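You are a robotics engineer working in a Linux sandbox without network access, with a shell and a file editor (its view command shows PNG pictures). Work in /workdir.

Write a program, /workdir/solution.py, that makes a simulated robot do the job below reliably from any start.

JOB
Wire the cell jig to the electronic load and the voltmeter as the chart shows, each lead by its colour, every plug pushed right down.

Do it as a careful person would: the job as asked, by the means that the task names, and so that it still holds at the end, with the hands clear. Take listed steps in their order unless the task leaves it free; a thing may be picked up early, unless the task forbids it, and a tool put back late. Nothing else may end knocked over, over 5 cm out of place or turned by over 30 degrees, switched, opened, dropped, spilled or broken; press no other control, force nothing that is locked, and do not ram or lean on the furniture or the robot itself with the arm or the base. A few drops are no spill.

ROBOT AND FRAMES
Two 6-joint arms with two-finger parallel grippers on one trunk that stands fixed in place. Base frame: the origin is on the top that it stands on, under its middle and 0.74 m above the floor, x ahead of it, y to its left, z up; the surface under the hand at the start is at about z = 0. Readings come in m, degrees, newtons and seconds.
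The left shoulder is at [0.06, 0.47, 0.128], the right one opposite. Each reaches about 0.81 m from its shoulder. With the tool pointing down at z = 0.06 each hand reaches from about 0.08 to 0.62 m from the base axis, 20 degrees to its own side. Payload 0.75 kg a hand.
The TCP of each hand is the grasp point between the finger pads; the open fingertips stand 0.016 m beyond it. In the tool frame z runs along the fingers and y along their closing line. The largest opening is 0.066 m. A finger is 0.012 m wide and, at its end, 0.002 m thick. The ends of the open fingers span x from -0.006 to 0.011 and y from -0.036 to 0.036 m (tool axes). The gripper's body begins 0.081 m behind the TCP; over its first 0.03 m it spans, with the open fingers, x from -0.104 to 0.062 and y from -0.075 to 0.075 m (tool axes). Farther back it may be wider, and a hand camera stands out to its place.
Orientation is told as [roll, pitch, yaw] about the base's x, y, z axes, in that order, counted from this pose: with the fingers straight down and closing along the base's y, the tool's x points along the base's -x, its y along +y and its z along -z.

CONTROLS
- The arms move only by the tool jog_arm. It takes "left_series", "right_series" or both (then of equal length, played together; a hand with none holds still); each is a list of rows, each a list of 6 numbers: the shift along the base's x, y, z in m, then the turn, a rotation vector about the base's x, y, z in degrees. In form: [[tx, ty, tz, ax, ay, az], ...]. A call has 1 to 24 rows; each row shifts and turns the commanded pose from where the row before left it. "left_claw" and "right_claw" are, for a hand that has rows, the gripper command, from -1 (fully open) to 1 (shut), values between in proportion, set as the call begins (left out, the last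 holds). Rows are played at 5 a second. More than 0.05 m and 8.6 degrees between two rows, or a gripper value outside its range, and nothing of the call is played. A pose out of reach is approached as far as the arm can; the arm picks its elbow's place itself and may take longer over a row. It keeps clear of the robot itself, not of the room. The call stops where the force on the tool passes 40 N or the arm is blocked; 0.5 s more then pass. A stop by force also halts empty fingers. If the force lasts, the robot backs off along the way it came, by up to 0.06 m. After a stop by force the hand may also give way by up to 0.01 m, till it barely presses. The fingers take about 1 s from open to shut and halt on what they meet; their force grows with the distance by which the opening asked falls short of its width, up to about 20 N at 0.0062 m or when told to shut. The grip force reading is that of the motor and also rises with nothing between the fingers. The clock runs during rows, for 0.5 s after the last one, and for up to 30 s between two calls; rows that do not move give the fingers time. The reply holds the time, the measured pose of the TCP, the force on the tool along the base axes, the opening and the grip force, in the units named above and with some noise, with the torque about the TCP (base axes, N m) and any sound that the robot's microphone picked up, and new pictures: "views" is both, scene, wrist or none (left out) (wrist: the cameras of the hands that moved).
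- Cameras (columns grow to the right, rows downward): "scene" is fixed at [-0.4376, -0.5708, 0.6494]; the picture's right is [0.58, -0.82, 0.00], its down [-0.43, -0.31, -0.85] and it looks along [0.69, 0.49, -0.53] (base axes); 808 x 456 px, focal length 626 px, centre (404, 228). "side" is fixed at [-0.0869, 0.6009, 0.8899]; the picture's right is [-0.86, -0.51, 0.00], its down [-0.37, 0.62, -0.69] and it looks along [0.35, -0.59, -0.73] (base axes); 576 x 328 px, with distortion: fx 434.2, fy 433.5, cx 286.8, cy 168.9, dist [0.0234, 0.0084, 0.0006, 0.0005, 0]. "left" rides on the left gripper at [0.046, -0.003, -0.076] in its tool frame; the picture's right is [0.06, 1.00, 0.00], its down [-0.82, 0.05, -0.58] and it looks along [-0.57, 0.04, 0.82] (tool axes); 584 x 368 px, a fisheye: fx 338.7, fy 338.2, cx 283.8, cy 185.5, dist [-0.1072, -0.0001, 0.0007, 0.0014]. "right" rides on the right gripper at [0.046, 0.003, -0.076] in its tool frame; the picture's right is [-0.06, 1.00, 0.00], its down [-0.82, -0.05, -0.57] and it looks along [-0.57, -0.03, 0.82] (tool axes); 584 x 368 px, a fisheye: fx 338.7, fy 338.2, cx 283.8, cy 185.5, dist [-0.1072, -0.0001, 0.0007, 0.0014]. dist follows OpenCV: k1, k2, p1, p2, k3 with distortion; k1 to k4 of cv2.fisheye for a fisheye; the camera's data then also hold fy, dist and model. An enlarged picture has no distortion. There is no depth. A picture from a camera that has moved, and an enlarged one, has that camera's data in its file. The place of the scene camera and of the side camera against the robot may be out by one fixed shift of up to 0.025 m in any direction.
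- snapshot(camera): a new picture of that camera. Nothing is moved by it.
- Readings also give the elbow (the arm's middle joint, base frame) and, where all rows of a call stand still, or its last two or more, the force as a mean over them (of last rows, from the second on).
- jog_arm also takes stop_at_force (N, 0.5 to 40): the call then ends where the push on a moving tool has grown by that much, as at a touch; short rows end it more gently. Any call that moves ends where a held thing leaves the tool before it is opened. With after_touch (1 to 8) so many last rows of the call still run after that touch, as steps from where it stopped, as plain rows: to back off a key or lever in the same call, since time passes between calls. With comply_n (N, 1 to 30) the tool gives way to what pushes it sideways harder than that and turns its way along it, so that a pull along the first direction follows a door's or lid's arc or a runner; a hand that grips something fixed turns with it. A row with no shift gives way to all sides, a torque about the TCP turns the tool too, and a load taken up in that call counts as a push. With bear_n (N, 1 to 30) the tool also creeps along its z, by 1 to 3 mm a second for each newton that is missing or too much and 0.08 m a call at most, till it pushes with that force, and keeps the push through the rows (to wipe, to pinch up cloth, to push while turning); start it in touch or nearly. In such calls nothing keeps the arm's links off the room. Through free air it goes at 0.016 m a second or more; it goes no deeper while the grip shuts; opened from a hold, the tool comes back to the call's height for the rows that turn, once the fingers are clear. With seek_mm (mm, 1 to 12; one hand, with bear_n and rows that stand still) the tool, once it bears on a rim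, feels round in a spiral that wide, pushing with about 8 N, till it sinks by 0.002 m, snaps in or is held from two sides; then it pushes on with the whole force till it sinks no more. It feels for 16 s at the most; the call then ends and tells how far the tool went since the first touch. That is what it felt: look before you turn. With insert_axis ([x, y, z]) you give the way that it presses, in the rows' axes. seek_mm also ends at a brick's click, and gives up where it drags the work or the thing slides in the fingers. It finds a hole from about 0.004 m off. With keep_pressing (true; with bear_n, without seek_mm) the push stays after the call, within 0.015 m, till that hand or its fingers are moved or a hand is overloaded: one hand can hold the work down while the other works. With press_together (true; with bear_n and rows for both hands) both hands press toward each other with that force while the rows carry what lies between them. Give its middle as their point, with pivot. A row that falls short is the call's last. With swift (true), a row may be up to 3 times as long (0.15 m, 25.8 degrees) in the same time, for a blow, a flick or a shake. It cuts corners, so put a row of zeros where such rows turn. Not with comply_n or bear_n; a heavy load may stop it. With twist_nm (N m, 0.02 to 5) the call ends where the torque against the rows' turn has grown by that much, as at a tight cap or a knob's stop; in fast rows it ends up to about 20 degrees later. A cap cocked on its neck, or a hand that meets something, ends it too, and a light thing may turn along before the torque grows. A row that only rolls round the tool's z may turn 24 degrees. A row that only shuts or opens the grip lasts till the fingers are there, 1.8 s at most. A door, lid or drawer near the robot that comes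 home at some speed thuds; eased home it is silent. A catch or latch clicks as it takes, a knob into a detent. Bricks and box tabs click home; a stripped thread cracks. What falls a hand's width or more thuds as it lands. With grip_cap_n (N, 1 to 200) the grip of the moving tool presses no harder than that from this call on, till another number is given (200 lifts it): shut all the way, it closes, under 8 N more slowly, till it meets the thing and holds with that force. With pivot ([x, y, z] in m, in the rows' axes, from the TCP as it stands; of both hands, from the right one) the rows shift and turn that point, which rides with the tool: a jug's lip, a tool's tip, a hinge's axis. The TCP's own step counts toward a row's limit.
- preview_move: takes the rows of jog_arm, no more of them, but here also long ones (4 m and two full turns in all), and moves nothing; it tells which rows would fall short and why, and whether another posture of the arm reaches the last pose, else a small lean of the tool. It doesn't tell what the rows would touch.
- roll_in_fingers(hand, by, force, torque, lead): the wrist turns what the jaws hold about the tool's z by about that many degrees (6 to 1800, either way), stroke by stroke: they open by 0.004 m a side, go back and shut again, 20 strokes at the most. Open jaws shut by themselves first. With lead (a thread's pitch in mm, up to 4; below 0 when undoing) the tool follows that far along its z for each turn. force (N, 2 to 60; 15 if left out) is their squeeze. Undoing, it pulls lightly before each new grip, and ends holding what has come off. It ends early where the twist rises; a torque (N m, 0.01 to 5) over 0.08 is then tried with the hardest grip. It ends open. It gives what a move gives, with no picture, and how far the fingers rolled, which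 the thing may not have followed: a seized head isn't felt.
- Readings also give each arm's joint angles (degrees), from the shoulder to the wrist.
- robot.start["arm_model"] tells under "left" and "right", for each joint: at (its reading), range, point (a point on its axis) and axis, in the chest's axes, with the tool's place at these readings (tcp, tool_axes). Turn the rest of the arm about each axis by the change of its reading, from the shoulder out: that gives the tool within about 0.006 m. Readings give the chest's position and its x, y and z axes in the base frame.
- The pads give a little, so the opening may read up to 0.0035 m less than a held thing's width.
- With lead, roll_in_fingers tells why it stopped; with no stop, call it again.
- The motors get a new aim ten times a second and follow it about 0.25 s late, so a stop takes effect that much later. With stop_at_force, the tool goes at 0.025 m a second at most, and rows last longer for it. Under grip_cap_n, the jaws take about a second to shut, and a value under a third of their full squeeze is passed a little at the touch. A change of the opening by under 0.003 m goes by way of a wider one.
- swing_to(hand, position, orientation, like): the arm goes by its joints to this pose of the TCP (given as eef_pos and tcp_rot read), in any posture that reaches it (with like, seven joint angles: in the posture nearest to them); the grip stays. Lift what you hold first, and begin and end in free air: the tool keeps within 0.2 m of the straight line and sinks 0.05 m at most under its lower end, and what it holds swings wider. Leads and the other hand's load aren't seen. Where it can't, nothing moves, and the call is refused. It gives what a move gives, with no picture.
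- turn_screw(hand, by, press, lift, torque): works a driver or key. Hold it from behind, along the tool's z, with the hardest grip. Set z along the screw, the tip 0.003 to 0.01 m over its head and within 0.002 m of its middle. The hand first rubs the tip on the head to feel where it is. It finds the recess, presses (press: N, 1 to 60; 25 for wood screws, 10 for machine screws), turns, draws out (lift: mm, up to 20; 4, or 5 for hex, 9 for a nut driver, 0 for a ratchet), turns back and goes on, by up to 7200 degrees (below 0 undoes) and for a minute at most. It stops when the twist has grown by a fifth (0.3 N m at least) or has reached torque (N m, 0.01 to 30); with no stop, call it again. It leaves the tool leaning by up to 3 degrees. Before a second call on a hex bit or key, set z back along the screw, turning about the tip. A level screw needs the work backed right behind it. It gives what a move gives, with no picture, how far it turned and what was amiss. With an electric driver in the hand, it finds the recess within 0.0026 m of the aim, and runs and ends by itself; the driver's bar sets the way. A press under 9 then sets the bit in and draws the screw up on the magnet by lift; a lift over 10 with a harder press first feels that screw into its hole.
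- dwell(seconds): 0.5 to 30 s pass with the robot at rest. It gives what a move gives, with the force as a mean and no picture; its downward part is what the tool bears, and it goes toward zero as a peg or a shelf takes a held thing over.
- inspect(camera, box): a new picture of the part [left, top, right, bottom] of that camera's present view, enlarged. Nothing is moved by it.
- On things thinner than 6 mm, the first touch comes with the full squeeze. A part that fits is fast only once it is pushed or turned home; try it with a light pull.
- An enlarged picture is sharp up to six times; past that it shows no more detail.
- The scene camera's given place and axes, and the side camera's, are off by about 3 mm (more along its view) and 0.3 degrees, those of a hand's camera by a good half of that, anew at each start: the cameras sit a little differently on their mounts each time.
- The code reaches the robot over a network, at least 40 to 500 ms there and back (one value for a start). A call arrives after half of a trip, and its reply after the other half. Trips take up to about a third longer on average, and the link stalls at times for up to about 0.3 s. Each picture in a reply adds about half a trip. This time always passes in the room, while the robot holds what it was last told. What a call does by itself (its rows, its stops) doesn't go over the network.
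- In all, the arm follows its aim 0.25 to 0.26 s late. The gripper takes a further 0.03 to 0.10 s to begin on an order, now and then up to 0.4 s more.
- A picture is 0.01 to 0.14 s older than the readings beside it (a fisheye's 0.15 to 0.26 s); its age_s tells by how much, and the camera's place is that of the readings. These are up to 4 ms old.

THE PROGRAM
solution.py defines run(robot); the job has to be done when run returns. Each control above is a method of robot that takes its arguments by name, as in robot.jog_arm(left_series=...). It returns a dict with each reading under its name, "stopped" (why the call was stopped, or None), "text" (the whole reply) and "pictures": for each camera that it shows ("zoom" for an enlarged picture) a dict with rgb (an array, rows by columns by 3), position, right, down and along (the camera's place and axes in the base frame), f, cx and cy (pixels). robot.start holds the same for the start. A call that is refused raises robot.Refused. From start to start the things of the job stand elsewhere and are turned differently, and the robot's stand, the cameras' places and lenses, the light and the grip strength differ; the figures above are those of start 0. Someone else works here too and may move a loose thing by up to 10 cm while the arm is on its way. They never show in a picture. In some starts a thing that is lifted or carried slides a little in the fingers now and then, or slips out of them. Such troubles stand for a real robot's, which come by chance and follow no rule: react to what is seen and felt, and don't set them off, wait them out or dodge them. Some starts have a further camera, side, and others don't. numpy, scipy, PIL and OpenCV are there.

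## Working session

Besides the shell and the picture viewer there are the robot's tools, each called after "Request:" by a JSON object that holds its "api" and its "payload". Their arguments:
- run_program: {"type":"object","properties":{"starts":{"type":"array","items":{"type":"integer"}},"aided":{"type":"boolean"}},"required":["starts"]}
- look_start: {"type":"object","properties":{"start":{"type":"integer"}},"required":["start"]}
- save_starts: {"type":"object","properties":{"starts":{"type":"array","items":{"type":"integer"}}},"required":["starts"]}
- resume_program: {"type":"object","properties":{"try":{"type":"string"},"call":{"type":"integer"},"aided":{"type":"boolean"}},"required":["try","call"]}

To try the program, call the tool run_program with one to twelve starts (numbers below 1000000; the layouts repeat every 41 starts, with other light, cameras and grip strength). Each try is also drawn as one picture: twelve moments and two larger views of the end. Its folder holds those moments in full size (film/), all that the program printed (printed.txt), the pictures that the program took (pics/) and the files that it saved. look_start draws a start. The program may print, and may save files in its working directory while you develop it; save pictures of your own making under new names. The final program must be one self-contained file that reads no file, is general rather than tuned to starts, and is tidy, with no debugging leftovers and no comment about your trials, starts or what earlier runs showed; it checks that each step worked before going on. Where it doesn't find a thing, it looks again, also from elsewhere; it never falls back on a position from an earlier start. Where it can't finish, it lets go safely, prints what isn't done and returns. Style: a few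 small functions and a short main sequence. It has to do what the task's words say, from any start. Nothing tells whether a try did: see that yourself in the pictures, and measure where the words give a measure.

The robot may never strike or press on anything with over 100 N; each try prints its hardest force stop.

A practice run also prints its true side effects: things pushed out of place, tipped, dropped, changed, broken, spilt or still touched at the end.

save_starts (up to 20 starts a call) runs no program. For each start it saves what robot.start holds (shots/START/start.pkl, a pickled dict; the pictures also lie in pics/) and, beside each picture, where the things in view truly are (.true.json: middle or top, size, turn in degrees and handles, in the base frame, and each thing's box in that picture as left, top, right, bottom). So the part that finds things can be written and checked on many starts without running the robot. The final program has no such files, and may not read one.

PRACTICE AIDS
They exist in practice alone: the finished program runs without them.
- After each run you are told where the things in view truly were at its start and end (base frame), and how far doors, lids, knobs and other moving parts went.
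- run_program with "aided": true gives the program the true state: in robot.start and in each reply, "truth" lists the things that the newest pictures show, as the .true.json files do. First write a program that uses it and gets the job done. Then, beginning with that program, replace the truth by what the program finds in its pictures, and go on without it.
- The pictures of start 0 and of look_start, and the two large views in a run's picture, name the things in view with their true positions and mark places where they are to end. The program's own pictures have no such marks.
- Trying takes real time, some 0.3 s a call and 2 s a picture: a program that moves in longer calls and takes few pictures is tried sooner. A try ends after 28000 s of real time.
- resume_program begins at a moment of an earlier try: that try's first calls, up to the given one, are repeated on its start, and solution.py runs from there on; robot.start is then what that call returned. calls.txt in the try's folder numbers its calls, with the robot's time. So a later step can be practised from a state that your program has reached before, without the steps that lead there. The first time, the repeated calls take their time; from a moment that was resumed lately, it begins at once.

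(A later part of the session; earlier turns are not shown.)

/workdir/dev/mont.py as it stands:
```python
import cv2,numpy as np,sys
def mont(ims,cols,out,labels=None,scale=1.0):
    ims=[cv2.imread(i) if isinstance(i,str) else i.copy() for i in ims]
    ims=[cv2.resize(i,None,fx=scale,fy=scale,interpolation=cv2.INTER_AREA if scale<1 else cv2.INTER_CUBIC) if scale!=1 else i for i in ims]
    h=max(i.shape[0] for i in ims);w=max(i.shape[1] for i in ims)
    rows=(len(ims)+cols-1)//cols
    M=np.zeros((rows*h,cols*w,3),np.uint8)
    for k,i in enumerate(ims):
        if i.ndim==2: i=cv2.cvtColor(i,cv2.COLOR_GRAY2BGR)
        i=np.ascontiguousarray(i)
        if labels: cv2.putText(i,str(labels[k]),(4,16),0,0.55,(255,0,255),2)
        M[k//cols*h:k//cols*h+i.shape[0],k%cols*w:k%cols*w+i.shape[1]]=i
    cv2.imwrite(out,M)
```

View /workdir/dev/v/s0.png

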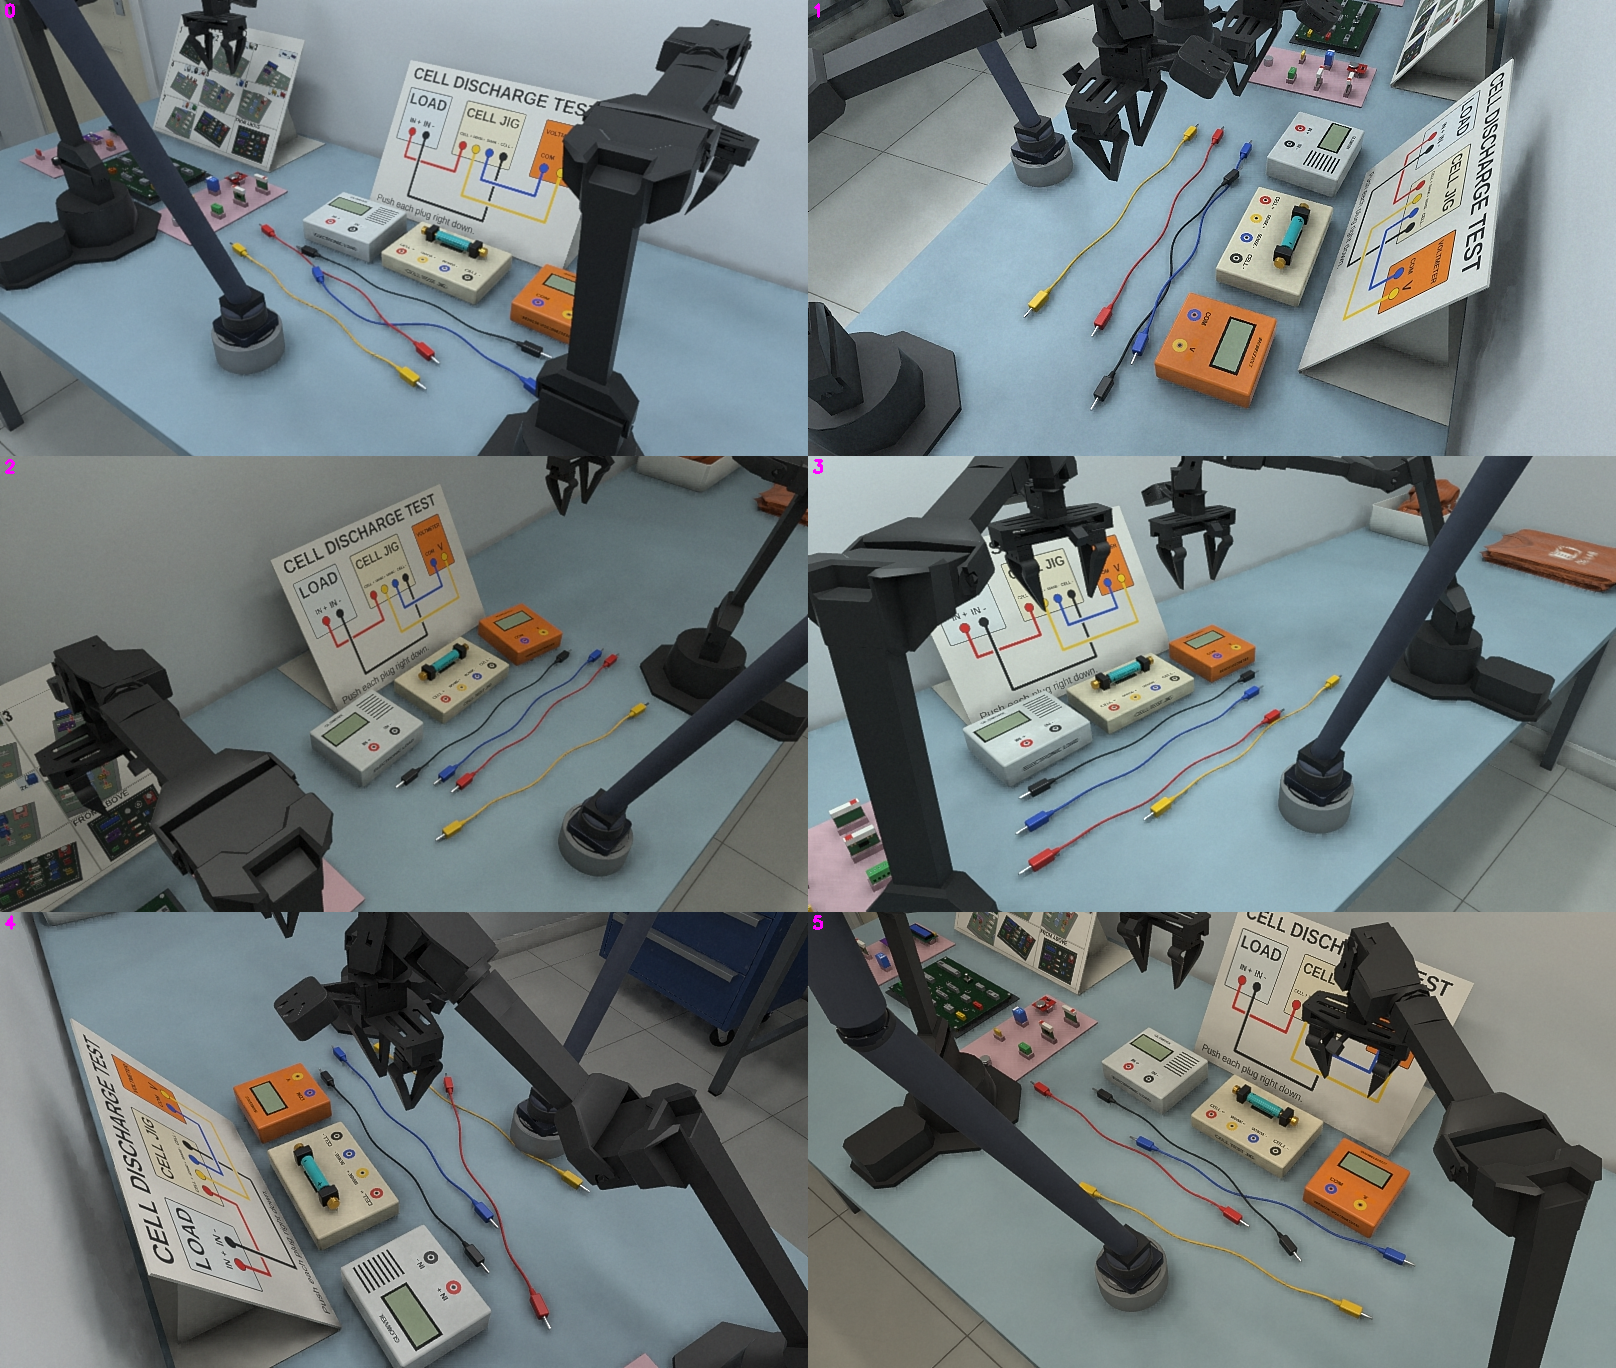

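View /workdir/dev/v/s6.png

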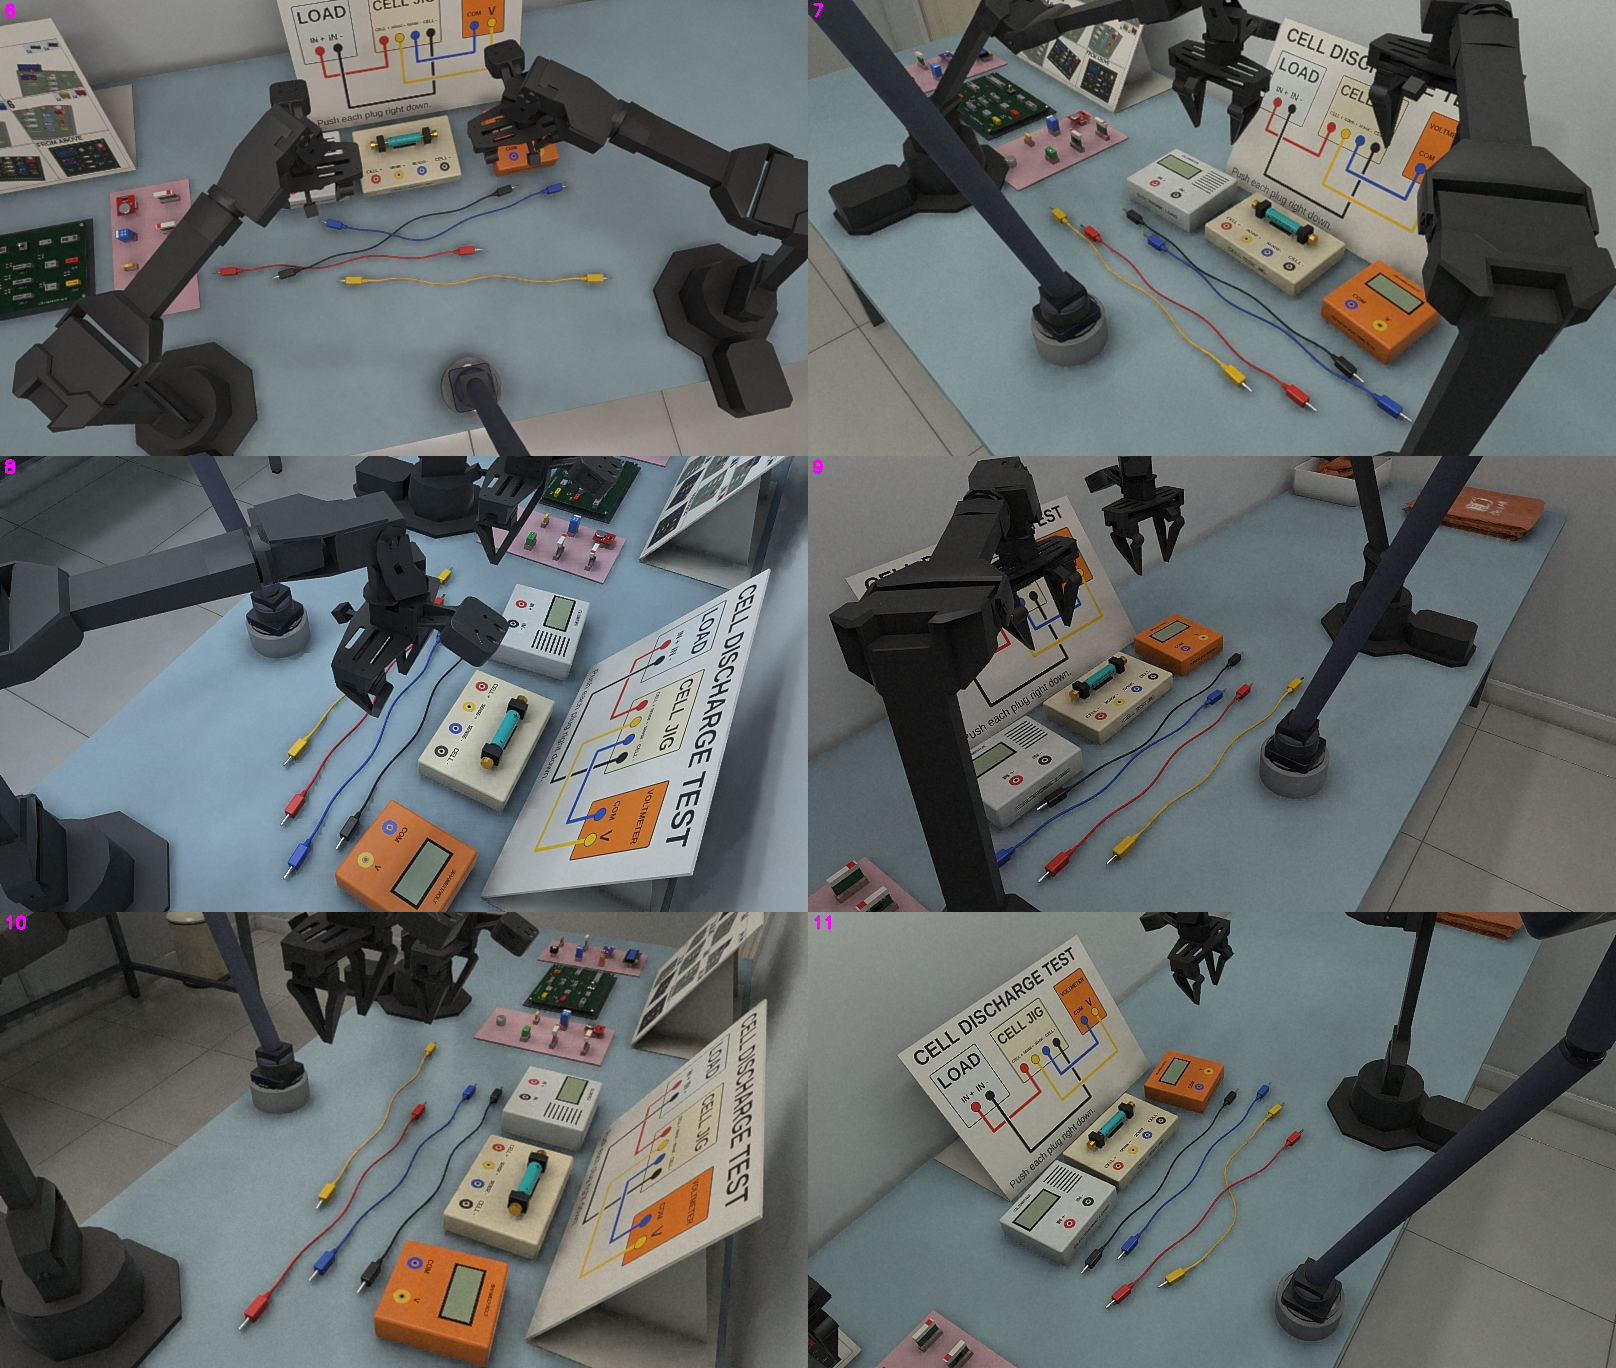

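```bash
cd /workdir; cat > dev/truth.py <<'E'
import json,glob,pickle,numpy as np
def things(s):
    out={}
    for f in sorted(glob.glob(f'/workdir/shots/{s}/pics/*.true.json')):
        for t in json.load(open(f))['things']:
            key=(t['name'],tuple(t.get('centre',t.get('top',[]))))
            out[key]=t
    return list(out.values())
E
cd dev; python3 -c "
from truth import *
import collections
c=collections.Counter()
for s in range(40):
    T=things(s)
    for t in T: c[t['name']]+=1
print(c)
seen=set()
for s in range(40):
    T=things(s)
    for t in T:
        if t['name'] not in seen and 'plug' not in t['name'] and 'lead' not in t['name']:
            seen.add(t['name']); print(s,t)
"
```

```text
Counter({'red banana plug': 80, 'black banana plug': 80, 'yellow banana plug': 80, 'blue banana plug': 80, 'red test lead': 40, 'black test lead': 40, 'yellow test lead': 40, 'blue test lead': 40, 'bench voltmeter': 38, 'electronic load': 35, 'cell test jig': 34, 'wiring chart': 33, 'red clock module': 5, 'blue relay': 5, 'cell sensing card': 5, 'monitor board leaflet': 2, 'yellow blade fuse': 2, 'green terminal plug': 1})
0 {'name': 'red clock module', 'centre': [0.345, 0.413, 0.016], 'size': [0.034, 0.038, 0.017], 'yaw': 90.0, 'tilt': 0, 'foot_top_z': [0.008, 0.025]}
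0 {'name': 'monitor board leaflet', 'centre': [0.517, 0.605, 0.133], 'size': [0.42, 0.193, 0.265], 'yaw': -90.0, 'tilt': 0, 'foot_top_z': [0.0, 0.265], 'box': [-15, 200, 129, 340]}
0 {'name': 'blue relay', 'centre': [0.283, 0.413, 0.024], 'size': [0.023, 0.016, 0.033], 'yaw': -90.0, 'tilt': 0, 'foot_top_z': [0.007, 0.04]}
0 {'name': 'bench voltmeter', 'centre': [0.342, -0.34, 0.02], 'size': [0.12, 0.128, 0.04], 'yaw': -90.0, 'tilt': 0, 'foot_top_z': [0.0, 0.04], 'box': [298, 100, 353, 143]}
1 {'name': 'electronic load', 'centre': [0.44, 0.2, 0.023], 'size': [0.15, 0.128, 0.046], 'yaw': -95.0, 'tilt': 0, 'foot_top_z': [0.0, 0.046], 'box': [152, 131, 219, 181]}
1 {'name': 'cell test jig', 'centre': [0.442, -0.025, 0.029], 'size': [0.19, 0.128, 0.057], 'yaw': -90.0, 'tilt': 0, 'foot_top_z': [0.0, 0.057], 'box': [229, 95, 308, 159]}
1 {'name': 'wiring chart', 'centre': [0.631, -0.007, 0.133], 'size': [0.42, 0.193, 0.265], 'yaw': -90.0, 'tilt': 0, 'foot_top_z': [0.0, 0.265], 'box': [129, -1, 323, 108]}
2 {'name': 'cell sensing card', 'centre': [0.395, 0.333, 0.026], 'size': [0.034, 0.008, 0.037], 'yaw': 90.0, 'tilt': 0, 'foot_top_z': [0.007, 0.044]}
2 {'name': 'yellow blade fuse', 'centre': [0.275, 0.413, 0.018], 'size': [0.019, 0.005, 0.019], 'yaw': -90.0, 'tilt': 0, 'foot_top_z': [0.009, 0.028]}
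```

```bash
cd /workdir/dev; python3 -c "
from truth import *
for s in range(40):
    T=things(s)
    g=lambda n:[t for t in T if t['name']==n]
    line=f'{s:2d} '
    for n in ['electronic load','cell test jig','bench voltmeter','wiring chart']:
        line+=(' %.2f,%5.2f,%4d'%(*g(n)[0]['centre'][:2],g(n)[0]['yaw']+90) if g(n) else ' '*16)+'|'
    for c in ['red','black','yellow','blue']:
        P=sorted(g(c+' banana plug'),key=lambda t:-t['centre'][1])
        line+=' '+c[:3]+' '.join('%.2f,%5.2f%s'%(*t['centre'][:2],'*' if t['centre'][2]>0.0075 or t['tilt']!=90 else '') for t in P)
    print(line)
"
python3 -c "
import pickle
for s in range(0,40,2):
    d=pickle.load(open(f'../shots/{s}/start.pkl','rb'))
    print(s,d['left_eef_pos'],d['left_tcp_rot'],d['right_eef_pos'],d['right_tcp_rot'])
"
```

```text
 0                 |                | 0.34,-0.34,   0|                | red0.24, 0.22 0.14,-0.22 bla0.23, 0.10 0.23,-0.34 yel0.17, 0.21 0.09,-0.23 blu0.19, 0.04 0.17,-0.38
 1  0.44, 0.20,  -5| 0.44,-0.03,   0| 0.43,-0.23,   2| 0.63,-0.01,   0| red0.25, 0.20 0.26,-0.25 bla0.32, 0.10* 0.31,-0.34 yel0.20, 0.19 0.16,-0.26 blu0.32, 0.18 0.33,-0.26
 2                 |                |                |                | red0.21, 0.05 0.21,-0.40 bla0.28, 0.10 0.28,-0.34 yel0.17, 0.13 0.10,-0.31 blu0.25, 0.06 0.24,-0.39
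 3  0.39, 0.23,   3| 0.39, 0.03,   0| 0.39,-0.17,  -1| 0.58, 0.07,   0| red0.17, 0.33 0.18,-0.12 bla0.29, 0.27 0.29,-0.18 yel0.14, 0.17 0.17,-0.28 blu0.23, 0.30 0.25,-0.14
 4  0.34, 0.15,   2| 0.34,-0.07,   0| 0.34,-0.27,   1| 0.52,-0.07,   0| red0.20, 0.24 0.06,-0.18 bla0.23, 0.14 0.24,-0.31 yel0.02, 0.10 0.12,-0.33 blu0.17, 0.09 0.19,-0.36
 5  0.33, 0.25,  -2| 0.34, 0.03,   0| 0.33,-0.18,   1| 0.52, 0.03,   0| red0.18, 0.39 0.17,-0.05 bla0.24, 0.29 0.18,-0.15 yel0.07, 0.17 0.15,-0.27 blu0.20, 0.16 0.26,-0.28
 6  0.45, 0.22,  -1| 0.44, 0.03,   0| 0.43,-0.20,   1| 0.63,-0.01,   0| red0.28, 0.39 0.24,-0.05 bla0.26, 0.29 0.34,-0.15 yel0.22, 0.17 0.14,-0.27 blu0.34, 0.19 0.33,-0.24
 7  0.33, 0.12,   4| 0.34,-0.07,   0| 0.34,-0.28,  -4| 0.52,-0.09,   0| red0.15, 0.16 0.15,-0.29 bla0.23, 0.14 0.23,-0.30 yel0.14, 0.23 0.11,-0.21 blu0.21, 0.07 0.22,-0.38
 8  0.38, 0.20,   7| 0.39,-0.03,   0| 0.39,-0.25,  -4| 0.57,-0.03,   0| red0.20, 0.20 0.21,-0.25 bla0.28, 0.20 0.29,-0.24 yel0.17, 0.27 0.16,-0.18 blu0.24, 0.14 0.26,-0.30
 9  0.33, 0.24,  -3| 0.34, 0.03,   0| 0.34,-0.17,  -6| 0.53, 0.05,   0| red0.17, 0.32 0.17,-0.13 bla0.25, 0.24 0.23,-0.20 yel0.12, 0.25 0.10,-0.19 blu0.23, 0.36 0.20,-0.09
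10  0.44, 0.14,   0| 0.44,-0.07,   0| 0.43,-0.28,   8| 0.62,-0.07,   0| red0.24, 0.06 0.23,-0.39 bla0.34, 0.16 0.33,-0.28 yel0.17, 0.26 0.21,-0.18 blu0.29, 0.15 0.27,-0.29
11                 |                | 0.43,-0.32,  10|                | red0.26, 0.13 0.17,-0.31 bla0.33, 0.10 0.33,-0.34 yel0.20, 0.06 0.24,-0.35 blu0.30, 0.05 0.29,-0.39
12                 |                | 0.37,-0.34,   1|                | red0.21, 0.05 0.21,-0.39 bla0.28, 0.10 0.28,-0.34 yel0.15, 0.14 0.16,-0.31 blu0.24, 0.14 0.24,-0.31
13  0.39, 0.22,  -1| 0.39, 0.03,   0| 0.38,-0.17,   2| 0.58, 0.12,   0| red0.20, 0.31 0.18,-0.13 bla0.29, 0.27 0.28,-0.18 yel0.17, 0.34 0.15,-0.11 blu0.23, 0.22 0.23,-0.22
14  0.34, 0.27,  -2| 0.34, 0.07,   0| 0.33,-0.14,  -9| 0.53, 0.09,  -1| red0.15, 0.37 0.15,-0.08 bla0.23, 0.42 0.25,-0.03 yel0.10, 0.29 0.04,-0.15 blu0.20, 0.38 0.21,-0.07
15  0.33, 0.28,  -3| 0.34, 0.07,   0| 0.34,-0.13,  -2| 0.52, 0.07,   0| red0.12, 0.36 0.13,-0.09 bla0.24, 0.32 0.25,-0.13 yel0.07, 0.28 0.09,-0.17 blu0.17, 0.27 0.15,-0.18
16  0.43, 0.15,   2| 0.44,-0.07,   0| 0.44,-0.28,   5| 0.62,-0.08,   0| red0.24, 0.25 0.26,-0.19 bla0.33, 0.14 0.34,-0.31 yel0.18, 0.12 0.24,-0.32 blu0.27, 0.15 0.28,-0.29
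17  0.43, 0.15,   0| 0.44,-0.07,   0| 0.42,-0.29,   3| 0.63,-0.09,   2| red0.25, 0.16 0.25,-0.29 bla0.34, 0.14 0.33,-0.31 yel0.15, 0.09 0.20,-0.35 blu0.28, 0.15 0.28,-0.30
18  0.39, 0.17,   6| 0.39,-0.03,   0| 0.38,-0.22,  -9| 0.57,-0.03,   0| red0.20, 0.22 0.20,-0.23 bla0.28, 0.20 0.28,-0.24 yel0.14, 0.18 0.12,-0.26 blu0.23, 0.11 0.25,-0.34
19  0.39, 0.14,  -4| 0.39,-0.07,   0| 0.39,-0.28,   2| 0.58,-0.07,  -1| red0.21, 0.19 0.20,-0.26 bla0.28, 0.19 0.28,-0.25 yel0.15, 0.08 0.14,-0.37 blu0.26, 0.09 0.24,-0.35
20  0.38, 0.20,   5| 0.39,-0.03,   0| 0.38,-0.23,   1| 0.58,-0.01,   2| red0.21, 0.34 0.19,-0.10 bla0.28, 0.20 0.28,-0.24 yel0.09, 0.18 0.18,-0.25 blu0.25, 0.11 0.24,-0.34
21  0.44, 0.13,   6| 0.44,-0.07,   0| 0.44,-0.28,   2| 0.62,-0.07,   0| red0.26, 0.16 0.26,-0.28 bla0.33, 0.12 0.34,-0.33 yel0.21, 0.07 0.23,-0.38 blu0.30, 0.22 0.29,-0.23
22  0.38, 0.18,  -6| 0.39,-0.03,   0| 0.38,-0.21,   2| 0.58, 0.00,  -1| red0.20, 0.11 0.22,-0.33 bla0.28, 0.20 0.28,-0.24 yel0.23, 0.26 0.15,-0.17 blu0.24, 0.19 0.24,-0.26
23  0.43, 0.08,  -3| 0.44,-0.12,   0| 0.43,-0.34,   8| 0.63,-0.10,   1| red0.26, 0.22 0.25,-0.23 bla0.33, 0.04 0.33,-0.41 yel0.20, 0.03 0.23,-0.42 blu0.29, 0.11 0.28,-0.33
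24  0.44, 0.24,  -4| 0.44, 0.03,   0| 0.43,-0.19,  -3| 0.62, 0.03,   0| red0.21, 0.32 0.24,-0.12 bla0.34, 0.25 0.34,-0.19 yel0.23, 0.20 0.16,-0.24 blu0.29, 0.24 0.27,-0.20
25  0.39, 0.29,   2| 0.39, 0.07,   0| 0.39,-0.13,   0| 0.57, 0.08,  -1| red0.25, 0.37 0.13,-0.07 bla0.28, 0.28 0.29,-0.16 yel0.14, 0.20 0.14,-0.24 blu0.22, 0.29 0.19,-0.16
26  0.44, 0.15,  -2| 0.44,-0.07,   0| 0.43,-0.26,  -3| 0.63,-0.00,  -1| red0.34, 0.23 0.26,-0.20 bla0.33, 0.15 0.34,-0.29 yel0.15, 0.11 0.25,-0.33 blu0.29, 0.24 0.29,-0.20
27                 |                | 0.33,-0.33,   3|                | red0.20, 0.17 0.15,-0.27 bla0.24, 0.13 0.23,-0.31 yel0.16, 0.16 0.04,-0.27 blu0.20, 0.04 0.20,-0.41
28  0.44, 0.18,   5| 0.44,-0.03,   0| 0.45,-0.22,  -4| 0.62,-0.03,   0| red0.29, 0.11 0.32,-0.33 bla0.34, 0.22 0.34,-0.23 yel0.23, 0.20 0.20,-0.24 blu0.27, 0.20 0.26,-0.25
29  0.39, 0.24,  -2| 0.39, 0.03,   0| 0.39,-0.16,   0| 0.57, 0.03,   0| red0.20, 0.20 0.21,-0.24 bla0.24, 0.33 0.29,-0.12 yel0.14, 0.16 0.17,-0.29 blu0.24, 0.22 0.29,-0.23
30  0.38, 0.14,   1| 0.39,-0.07,   0| 0.39,-0.29,  -3| 0.58,-0.04,  -1| red0.21, 0.29 0.20,-0.16 bla0.27, 0.24 0.28,-0.21 yel0.14, 0.10 0.17,-0.34 blu0.16, 0.17 0.24,-0.26
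31  0.38, 0.12,   5| 0.39,-0.07,   0| 0.39,-0.25,   4| 0.57,-0.07,   0| red0.20, 0.14 0.21,-0.30 bla0.29, 0.22 0.28,-0.23 yel0.11, 0.08 0.14,-0.36 blu0.24, 0.13 0.25,-0.32
32  0.34, 0.28,   2| 0.34, 0.07,   0| 0.33,-0.14,  -7|                | red0.15, 0.34 0.07,-0.10 bla0.23, 0.30 0.23,-0.15 yel0.09, 0.25 0.16,-0.19 blu0.18, 0.30 0.19,-0.15
33  0.38, 0.20,  -2| 0.39,-0.03,   0| 0.39,-0.24,   0| 0.58,-0.04,   0| red0.17, 0.26 0.20,-0.18 bla0.28, 0.13 0.30,-0.31 yel0.16, 0.17 0.13,-0.28 blu0.23, 0.13 0.22,-0.31
34  0.43, 0.20,   1| 0.44,-0.03,   0| 0.44,-0.25,  -4| 0.63, 0.09,   2| red0.26, 0.23 0.18,-0.21 bla0.33, 0.22 0.34,-0.23 yel0.28, 0.11 0.24,-0.33 blu0.30, 0.19 0.30,-0.26
35  0.38, 0.25,  -6| 0.39, 0.03,   0| 0.38,-0.19, -10| 0.58, 0.04,   0| red0.20, 0.26 0.21,-0.18 bla0.27, 0.36 0.29,-0.09 yel0.18, 0.18 0.07,-0.25 blu0.23, 0.17 0.26,-0.27
36  0.33, 0.29,   1|                |                |                | red0.15, 0.21 0.18,-0.24 bla0.23, 0.21 0.25,-0.23 yel0.09, 0.26 0.11,-0.18 blu0.17, 0.38 0.19,-0.07
37  0.33, 0.25,   0| 0.34, 0.03,   0| 0.34,-0.19,  -1| 0.52, 0.03,   0| red0.19, 0.34 0.16,-0.11 bla0.23, 0.25 0.25,-0.19 yel0.06, 0.24 0.08,-0.20 blu0.19, 0.16 0.24,-0.28
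38  0.38, 0.10,  -2| 0.39,-0.12,   0| 0.38,-0.34,   4| 0.58,-0.13,   0| red0.17, 0.17 0.23,-0.27 bla0.28, 0.08 0.28,-0.36 yel0.22, 0.17 0.14,-0.27 blu0.24, 0.03 0.20,-0.42
39  0.43, 0.13,  -4| 0.44,-0.07,   0| 0.42,-0.30,   1| 0.62,-0.07,   0| red0.35, 0.28 0.25,-0.16 bla0.34, 0.15 0.34,-0.29 yel0.22, 0.10 0.17,-0.34 blu0.28, 0.17 0.30,-0.27
0 [0.3956, 0.4707, 0.2423] [-0.1, 0.9, 0.0] [0.3549, -0.4499, 0.248] [-0.3, 0.7, 0.0]
2 [0.3951, 0.4697, 0.2034] [0.1, 0.8, 0.0] [0.346, -0.3746, 0.3097] [-0.3, 0.7, 0.0]
4 [0.2876, 0.0269, 0.2667] [0.8, 0.4, -0.3] [0.2896, -0.3023, 0.3208] [-0.5, 0.6, 0.1]
6 [0.3012, 0.1849, 0.2587] [0.6, 0.5, -0.2] [0.3311, -0.1205, 0.2227] [-0.7, 0.6, 0.3]
8 [0.3323, 0.1174, 0.2464] [0.8, 0.6, -0.3] [0.3135, -0.1621, 0.2238] [-0.6, 0.5, 0.3]
10 [0.2874, 0.0223, 0.2216] [1.0, 0.5, -0.2] [0.2832, -0.212, 0.3133] [-0.6, 0.5, 0.2]
12 [0.3962, 0.4708, 0.27] [-0.1, 0.9, 0.0] [0.2982, -0.2933, 0.2757] [-0.5, 0.6, 0.1]
14 [0.3132, 0.2772, 0.2554] [0.4, 0.6, -0.2] [0.2874, -0.0286, 0.2218] [-0.9, 0.5, 0.2]
16 [0.3469, 0.0625, 0.2221] [0.8, 0.6, -0.2] [0.3114, -0.2793, 0.3209] [-0.5, 0.6, 0.1]
18 [0.34, 0.0943, 0.2222] [0.8, 0.6, -0.3] [0.2936, -0.1963, 0.2697] [-0.6, 0.5, 0.0]
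20 [0.3447, 0.0713, 0.2219] [0.8, 0.6, -0.3] [0.2976, -0.1907, 0.3044] [-0.6, 0.5, 0.3]
22 [0.2722, 0.0952, 0.2768] [0.8, 0.4, -0.3] [0.3203, -0.1476, 0.2234] [-0.7, 0.5, 0.3]
24 [0.3178, 0.1518, 0.2236] [0.6, 0.6, -0.3] [0.3259, -0.1347, 0.2233] [-0.6, 0.5, 0.2]
26 [0.3454, 0.0719, 0.2222] [0.7, 0.6, -0.2] [0.2807, -0.2142, 0.3272] [-0.5, 0.6, 0.3]
28 [0.3375, 0.1011, 0.2218] [0.8, 0.6, -0.4] [0.3203, -0.1473, 0.2233] [-0.7, 0.5, 0.2]
30 [0.2882, 0.008, 0.2217] [0.9, 0.5, -0.3] [0.326, -0.2609, 0.2694] [-0.5, 0.6, 0.2]
32 [0.3604, 0.4032, 0.2642] [0.3, 0.8, 0.0] [0.2884, -0.0165, 0.222] [-0.9, 0.4, 0.2]
34 [0.323, 0.1409, 0.2231] [0.7, 0.6, -0.3] [0.3005, -0.1852, 0.2546] [-0.7, 0.5, 0.2]
36 [0.3297, 0.3708, 0.2856] [0.3, 0.6, 0.0] [0.3955, -0.4698, 0.2035] [-0.1, 0.8, 0.2]
38 [0.2885, -0.0002, 0.2216] [0.9, 0.5, -0.2] [0.2798, -0.3113, 0.3523] [-0.5, 0.5, 0.1]
```

```bash
cd /workdir; cat > dev/base0.py <<'E'
import numpy as np, pickle, time
from scipy.spatial.transform import Rotation as Rot
DOWN = np.diag([-1., 1., -1.])
def rpy_to_R(rpy): return Rot.from_euler('xyz', rpy, degrees=True).as_matrix() @ DOWN
def R_to_rpy(R): return Rot.from_matrix(R @ DOWN.T).as_euler('xyz', degrees=True)
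def show(tag, r, h):
    print(tag, 't', r['t'], 'stop', r['stopped'], r[h+'_eef_pos'], r[h+'_tcp_rot'], 'F', r[h+'_force'], 'w', r[h+'_width'], r[h+'_grip_force'], r[h+'_joint angles'])
E
cat dev/base0.py > solution.py; cat >> solution.py <<'E'
def run(robot):
    import os
    print(os.getcwd(), os.listdir('.'))
    print(robot.start['truth'])
    t=time.time()
    r=robot.inspect(camera='scene', box=[400,180,535,310]); print(r['text']); print({k:(v.shape if k=='rgb' else v) for k,v in r['pictures']['zoom'].items()}, r.keys(), time.time()-t)
    r=robot.inspect(camera='scene', box=[200,280,335,356])
    r=robot.inspect(camera='scene', box=[220,20,440,200])
    r=robot.swing_to(hand='right', position=[0.40,-0.025,0.15], orientation=[0,25,0]); print(r['text'], time.time()-t)
    r=robot.snapshot(camera='right'); print(r['text'], time.time()-t)
    r=robot.inspect(camera='right', box=[0,0,584,368]); print({k:(v.shape if k=='rgb' else v) for k,v in r['pictures']['zoom'].items()})
    r=robot.inspect(camera='right', box=[200,40,380,200]); print({k:(v.shape if k=='rgb' else v) for k,v in r['pictures']['zoom'].items()})
    r=robot.preview_move(right_series=[[0,0,0.05,0,0,0],[0.5,0,0,0,0,0]]); print(r['text'], r.keys())
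    r=robot.jog_arm(right_series=[[0,-0.04,0,0,0,0]]*5, views='both'); print(r['text'], time.time()-t)
    r=robot.jog_arm(right_series=[[-0.03,0,-0.02,0,-2,0]]*5, right_claw=0, views='both'); print(r['text'], time.time()-t)
    r=robot.dwell(seconds=5); print(r['text'], time.time()-t)
E
```

```text
(no output)
```

Request:
{"api": "run_program", "payload": {"starts": [1], "aided": true}}

```text
start 1: the program crashed; ended at 0 s after 4 calls; force stops 0; side effects: none; picture: runs/003_start1/film.png
truly, at the start (base frame, m): red test lead middle [0.257, -0.024, 0.003]; red banana plug middle [0.254, 0.2, 0.007], turned -97.0 degrees; red banana plug middle [0.26, -0.247, 0.007], turned -98.0 degrees; black test lead middle [0.306, -0.119, 0.003]; black banana plug middle [0.322, 0.099, 0.011], turned -133.0 degrees; black banana plug middle [0.314, -0.34, 0.007], turned 161.0 degrees; yellow test lead middle [0.181, -0.034, 0.003]; yellow banana plug middle [0.203, 0.188, 0.007], turned -103.0 degrees; yellow banana plug middle [0.159, -0.257, 0.007], turned -104.0 degrees; blue test lead middle [0.318, -0.042, 0.004]; blue banana plug middle [0.317, 0.181, 0.007], turned -89.0 degrees; blue banana plug middle [0.327, -0.264, 0.007], turned 115.0 degrees; electronic load middle [0.44, 0.2, 0.023], turned -95.0 degrees; cell test jig middle [0.442, -0.025, 0.029], turned -90.0 degrees; bench voltmeter middle [0.428, -0.233, 0.02], turned -88.0 degrees; wiring chart middle [0.631, -0.007, 0.133], turned -90.0 degrees
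truly, at the end (base frame, m): red test lead middle [0.257, -0.024, 0.003]; red banana plug middle [0.254, 0.2, 0.007], turned -97.0 degrees; red banana plug middle [0.26, -0.247, 0.007], turned -98.0 degrees; black test lead middle [0.306, -0.119, 0.003]; black banana plug middle [0.322, 0.099, 0.011], turned -133.0 degrees; black banana plug middle [0.314, -0.34, 0.007], turned 161.0 degrees; yellow test lead middle [0.181, -0.034, 0.003]; yellow banana plug middle [0.203, 0.188, 0.007], turned -103.0 degrees; yellow banana plug middle [0.159, -0.257, 0.007], turned -104.0 degrees; blue test lead middle [0.318, -0.042, 0.004]; blue banana plug middle [0.317, 0.181, 0.007], turned -89.0 degrees; blue banana plug middle [0.327, -0.264, 0.007], turned 115.0 degrees; electronic load middle [0.44, 0.2, 0.023], turned -95.0 degrees; cell test jig middle [0.442, -0.025, 0.029], turned -90.0 degrees; bench voltmeter middle [0.428, -0.233, 0.02], turned -88.0 degrees; wiring chart middle [0.631, -0.007, 0.133], turned -90.0 degrees
0.23, 0.007], [0.2, 0.16, 0.007], [0.2, 0.16, 0.007]], 'top_z': 0.007}, {'name': 'yellow banana plug', 'centre': [0.203, 0.188, 0.007], 'size': [0.014, 0.014, 0.057], 'yaw': -103.0, 'tilt': 90, 'foot_top_z': [0.0, 0.014]}, {'name': 'yellow banana plug', 'centre': [0.159, -0.257, 0.007], 'size': [0.014, 0.014, 0.057], 'yaw': -104.0, 'tilt': 90, 'foot_top_z': [0.0, 0.014]}, {'name': 'blue test lead', 'centre': [0.318, -0.042, 0.004], 'corners': [[0.318, 0.153, 0.007], [0.325, -0.237, 0.007], [0.325, -0.237, 0.007], [0.318, 0.153, 0.007]], 'top_z': 0.007}, {'name': 'blue banana plug', 'centre': [0.317, 0.181, 0.007], 'size': [0.014, 0.014, 0.057], 'yaw': -89.0, 'tilt': 90, 'foot_top_z': [0.0, 0.014]}, {'name': 'blue banana plug', 'centre': [0.327, -0.264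, 0.007], 'size': [0.014, 0.014, 0.057], 'yaw': 115.0, 'tilt': 90, 'foot_top_z': [0.0, 0.014]}, {'name': 'electronic load', 'centre': [0.44, 0.2, 0.023], 'size': [0.15, 0.128, 0.046], 'yaw': -95.0, 'tilt': 0, 'foot_top_z': [0.0, 0.046]}, {'name': 'cell test jig', 'centre': [0.442, -0.025, 0.029], 'size': [0.19, 0.128, 0.057], 'yaw': -90.0, 'tilt': 0, 'foot_top_z': [0.0, 0.057]}, {'name': 'bench voltmeter', 'centre': [0.428, -0.233, 0.02], 'size': [0.12, 0.128, 0.04], 'yaw': -88.0, 'tilt': 0, 'foot_top_z': [0.0, 0.04]}, {'name': 'wiring chart', 'centre': [0.631, -0.007, 0.133], 'size': [0.42, 0.193, 0.265], 'yaw': -90.0, 'tilt': 0, 'foot_top_z': [0.0, 0.265]}]
3.51 times; it has an f, cx and cy of its own
{'position': array([ 0.5647, -0.6065,  0.6939]), 'right': array([0.9228, 0.3852, 0.    ]), 'down': array([ 0.2826, -0.677 , -0.6796]), 'along': array([-0.2618,  0.6272, -0.7336]), 'f': 2029.7, 'cx': 181.3, 'cy': 168.4, 'age_s': 0.035, 'rgb': (456, 808, 3)} dict_keys(['stopped', 'text', '3.51 times; it has an f, cx and cy of its own', 'truth', 'pictures']) 1.2785868644714355
Traceback (most recent call last):
  File "solution.py", line 16, in run
    r=robot.swing_to(hand='right', position=[0.40,-0.025,0.15], orientation=[0,25,0]); print(r['text'], time.time()-t)
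Refused: it found no way there; nothing moved
```

```bash
cd /workdir; ls -R runs/003_start1; cat runs/003_start1/calls.txt; head -c 300 runs/003_start1/printed.txt; grep -o "left_eef_pos.*" shots/1/start.pkl -a | head -1; grep -o "right_eef_pos.*" shots/1/start.pkl -a | head -1; cd dev; python3 -c "
from mont import *
import glob
mont(sorted(glob.glob('../runs/003_start1/pics/*zoom*.png')),2,'v/a.png')"
```

```text
runs/003_start1:
calls.txt
film
film.png
pics
printed.txt
solution.py

runs/003_start1/film:
00_0s.png
01_0s.png
02_0s.png
03_0s.png
04_0s.png
05_0s.png
06_0s.png
07_0s.png
08_0s.png
09_0s.png
10_0s.png
11_0s.png

runs/003_start1/pics:
000_left.json
000_left.png
000_right.json
000_right.png
000_scene.json
000_scene.png
000_side.json
000_side.png
001_zoom.json
001_zoom.png
002_zoom.json
002_zoom.png
003_zoom.json
003_zoom.png
1 0.1 s inspect
2 0.2 s inspect
3 0.3 s inspect
/workdir/runs/003_start1 ['.link', 'solution.py', 'printed.txt', 'pics']
[{'name': 'red test lead', 'centre': [0.257, -0.024, 0.003], 'corners': [[0.254, 0.172, 0.007], [0.26, -0.22, 0.007], [0.26, -0.22, 0.007], [0.254, 0.172, 0.007]], 'top_z': 0.007}, {'name': 'red banana plug', 'centre': [0.254, left_eef_pos: [0.3412, 0.0861, 0.2223]
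right_eef_pos: [0.298, -0.1884, 0.2803]
```

View /workdir/dev/v/a.png

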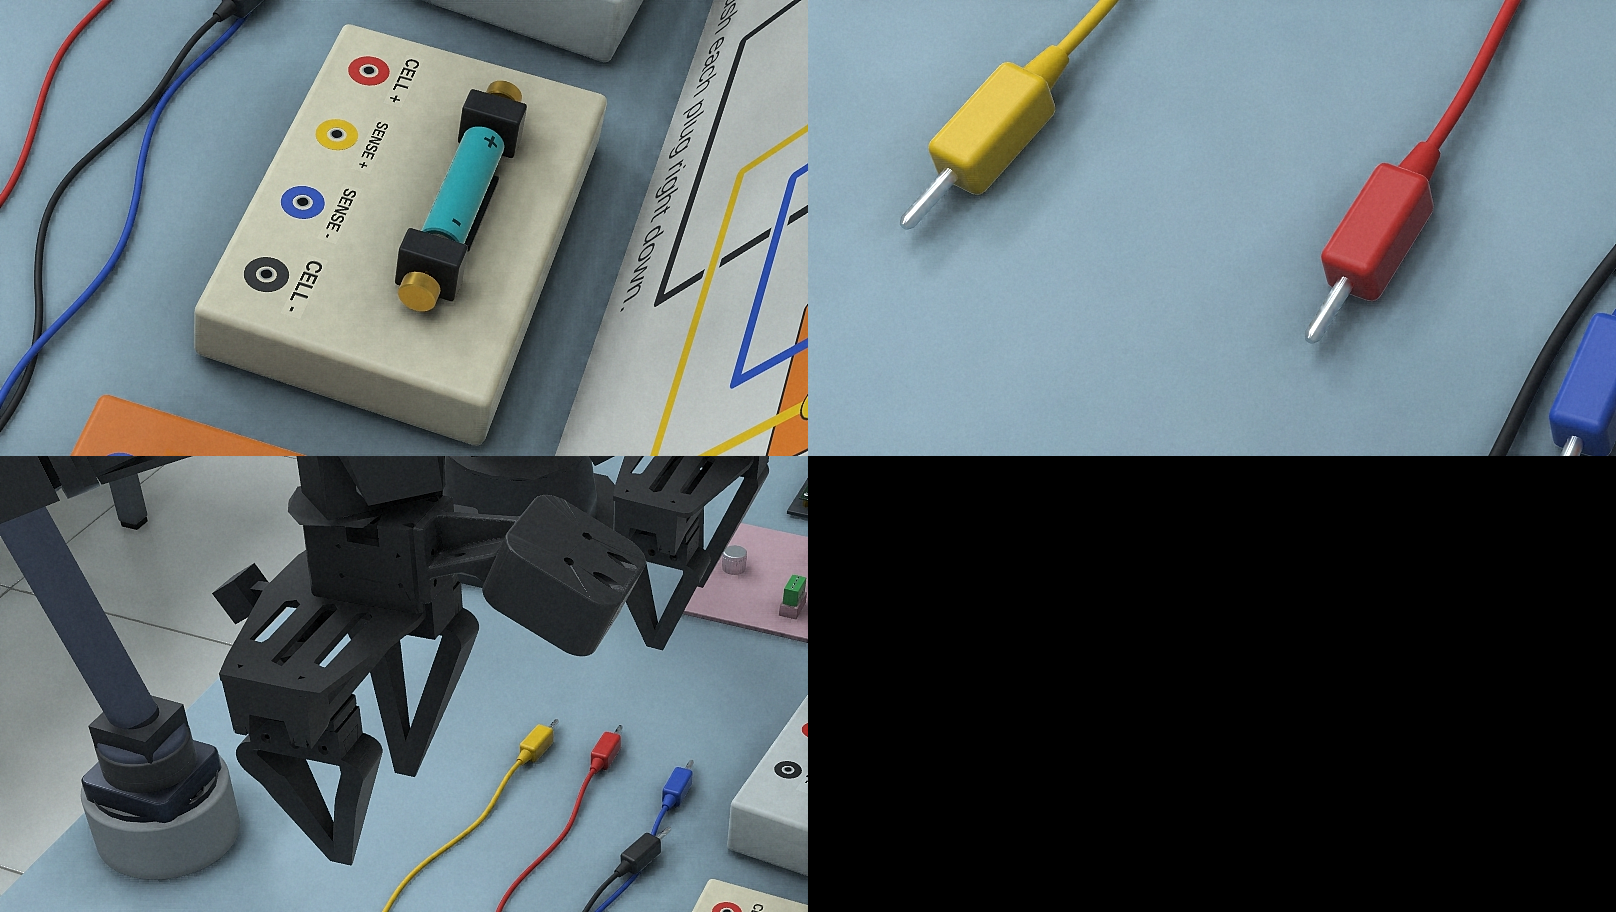

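```bash
cd /workdir; cat > dev/base0.py <<'E'
import numpy as np, pickle, time, cv2
from scipy.spatial.transform import Rotation as Rot
np.set_printoptions(precision=4, suppress=True, linewidth=200)
DOWN = np.diag([-1., 1., -1.])
UP = np.array([0,0,1.])
def rpy_to_R(rpy): return Rot.from_euler('xyz', rpy, degrees=True).as_matrix() @ DOWN
def R_to_rpy(R): return Rot.from_matrix(R @ DOWN.T).as_euler('xyz', degrees=True)
def rot(axis, deg): return Rot.from_euler(axis, deg, degrees=True).as_matrix()
def tool(az, pitch):
    "tool z points toward azimuth az, pitch degrees below the horizontal (90 = down, >90 = back)"
    return rot('z', az) @ rot('y', pitch - 90) @ DOWN
SIGN = {'left': -1, 'right': 1}
def shoulder(h): return np.array([0.06, -0.47 * SIGN[h], 0.128])
FL = np.array([[0,0,1.],[0,1,0],[-1,0,0]])
def fk(h, q):
    s = SIGN[h]
    R = rot('z', s*q[0]) @ rot('y', q[1]); e = shoulder(h) + R @ [0.05955, 0, 0.3]
    R = R @ rot('y', q[3]-90); w = e + R @ [0.3,0,0]
    R = R @ rot('x', s*q[4]) @ rot('y', q[5]) @ rot('x', s*q[6]) @ FL
    return w + 0.1997*R[:,2], R
LOG = open('log.txt','w')
def log(*a): print(*a, file=LOG, flush=True)
def show(tag, r, h):
    log(tag, 't', r['t'], 'stop', r['stopped'], r[h+'_eef_pos'], r[h+'_tcp_rot'], 'F', r[h+'_force'], 'w', r[h+'_width'], r[h+'_grip_force'], r[h+'_joint angles'], 'wall %.1f'%(time.time()-T0))
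T0=time.time()
class Arm:
    def __init__(s, robot, h):
        s.robot, s.h = robot, h; s.read(robot.start); s.cp, s.cR = s.p.copy(), s.R.copy()
    def read(s, r):
        s.r = r; s.p = np.array(r[s.h+'_eef_pos']); s.R = rpy_to_R(r[s.h+'_tcp_rot']); return r
    def jog(s, rows, claw=None, **k):
        k[s.h+'_series'] = [list(map(float, x)) for x in rows]
        if claw is not None: k[s.h+'_claw'] = claw
        return s.read(s.robot.jog_arm(**k))
    def go(s, p, R, step=0.04, turn=8, claw=None, **k):
        d = np.array(p) - s.cp; w = Rot.from_matrix(R @ s.cR.T).as_rotvec(degrees=True)
        n = max(1, int(np.ceil(max(np.linalg.norm(d)/step, np.linalg.norm(w)/turn))))
        rows = [np.r_[d, w]/n]*n
        for i in range(0, n, 24): r = s.jog(rows[i:i+24], claw, **k)
        s.cp, s.cR = np.array(p, float), R
        log('  err', (s.p-s.cp)*1000, Rot.from_matrix(s.R @ R.T).as_rotvec(degrees=True)); show('go', r, s.h)
        return r
E
cat dev/base0.py > solution.py; cat >> solution.py <<'E'
def run(robot):
    L,R=Arm(robot,'left'),Arm(robot,'right')
    for a in (L,R):
        p,M=fk(a.h,robot.start['arm_model'][a.h]['at']); log(p-a.p, Rot.from_matrix(M@a.R.T).as_rotvec(degrees=True))
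    r=L.go([0.25,0.35,0.25],tool(-40,90)); log(r['text'])
    R.go([0.40,-0.025,0.15],tool(0,115))
    for i in range(3): show('zero',R.jog([[0]*6]),'right')
    r=robot.snapshot(camera='right'); log(r['text'])
    r=robot.inspect(camera='right', box=[0,0,584,368]); log(r['text'],{k:(v.shape if k=='rgb' else v) for k,v in r['pictures']['zoom'].items()})
    r=robot.inspect(camera='right', box=[200,0,380,160]); log(r['text'],{k:(v.shape if k=='rgb' else v) for k,v in r['pictures']['zoom'].items()})
    r=robot.preview_move(right_series=[[0,0,0.05,0,0,0],[0.5,0,0,0,0,0]]); log(r['text'])
    for ax in range(3):
        for d in [1,1,1,1,1,-1,-1,-1,-1,-1]:
            p=R.cp.copy(); p[ax]+=d*0.001; R.go(p,R.cR)
    R.go([0.41,-0.233,0.12],tool(0,115)); robot.inspect(camera='right', box=[0,0,584,368])
    L.go([0.42,0.2,0.13],tool(0,115)); robot.inspect(camera='left', box=[0,0,584,368])
    R.go([0.26,-0.22,0.07],tool(90,128),claw=0); robot.inspect(camera='right', box=[0,0,584,368]); robot.snapshot(camera='scene')
    r=robot.dwell(seconds=5); show('dwell',r,'right')
E
```

```text
(no output)
```

Request:
{"api": "run_program", "payload": {"starts": [1], "aided": true}}

```text
start 1: the program ran to its end; ended at 44 s after 47 calls; force stops 0; side effects: none; picture: runs/004_start1/film.png
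truly, at the start (base frame, m): red test lead middle [0.257, -0.024, 0.003]; red banana plug middle [0.254, 0.2, 0.007], turned -97.0 degrees; red banana plug middle [0.26, -0.247, 0.007], turned -98.0 degrees; black test lead middle [0.306, -0.119, 0.003]; black banana plug middle [0.322, 0.099, 0.011], turned -133.0 degrees; black banana plug middle [0.314, -0.34, 0.007], turned 161.0 degrees; yellow test lead middle [0.181, -0.034, 0.003]; yellow banana plug middle [0.203, 0.188, 0.007], turned -103.0 degrees; yellow banana plug middle [0.159, -0.257, 0.007], turned -104.0 degrees; blue test lead middle [0.318, -0.042, 0.004]; blue banana plug middle [0.317, 0.181, 0.007], turned -89.0 degrees; blue banana plug middle [0.327, -0.264, 0.007], turned 115.0 degrees; electronic load middle [0.44, 0.2, 0.023], turned -95.0 degrees; cell test jig middle [0.442, -0.025, 0.029], turned -90.0 degrees; bench voltmeter middle [0.428, -0.233, 0.02], turned -88.0 degrees; wiring chart middle [0.631, -0.007, 0.133], turned -90.0 degrees
truly, at the end (base frame, m): red test lead middle [0.257, -0.024, 0.003]; red banana plug middle [0.254, 0.2, 0.007], turned -97.0 degrees; red banana plug middle [0.26, -0.247, 0.007], turned -98.0 degrees; black test lead middle [0.306, -0.119, 0.003]; black banana plug middle [0.322, 0.099, 0.011], turned -133.0 degrees; black banana plug middle [0.314, -0.34, 0.007], turned 161.0 degrees; yellow test lead middle [0.181, -0.034, 0.003]; yellow banana plug middle [0.203, 0.188, 0.007], turned -103.0 degrees; yellow banana plug middle [0.159, -0.257, 0.007], turned -104.0 degrees; blue test lead middle [0.318, -0.042, 0.004]; blue banana plug middle [0.317, 0.181, 0.007], turned -89.0 degrees; blue banana plug middle [0.327, -0.264, 0.007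], turned 115.0 degrees; electronic load middle [0.44, 0.2, 0.023], turned -95.0 degrees; bench voltmeter middle [0.428, -0.233, 0.02], turned -88.0 degrees; cell sensing card middle [0.445, 0.433, 0.026], turned 90.0 degrees; cell sensing card middle [0.383, 0.433, 0.026], turned -90.0 degrees
```

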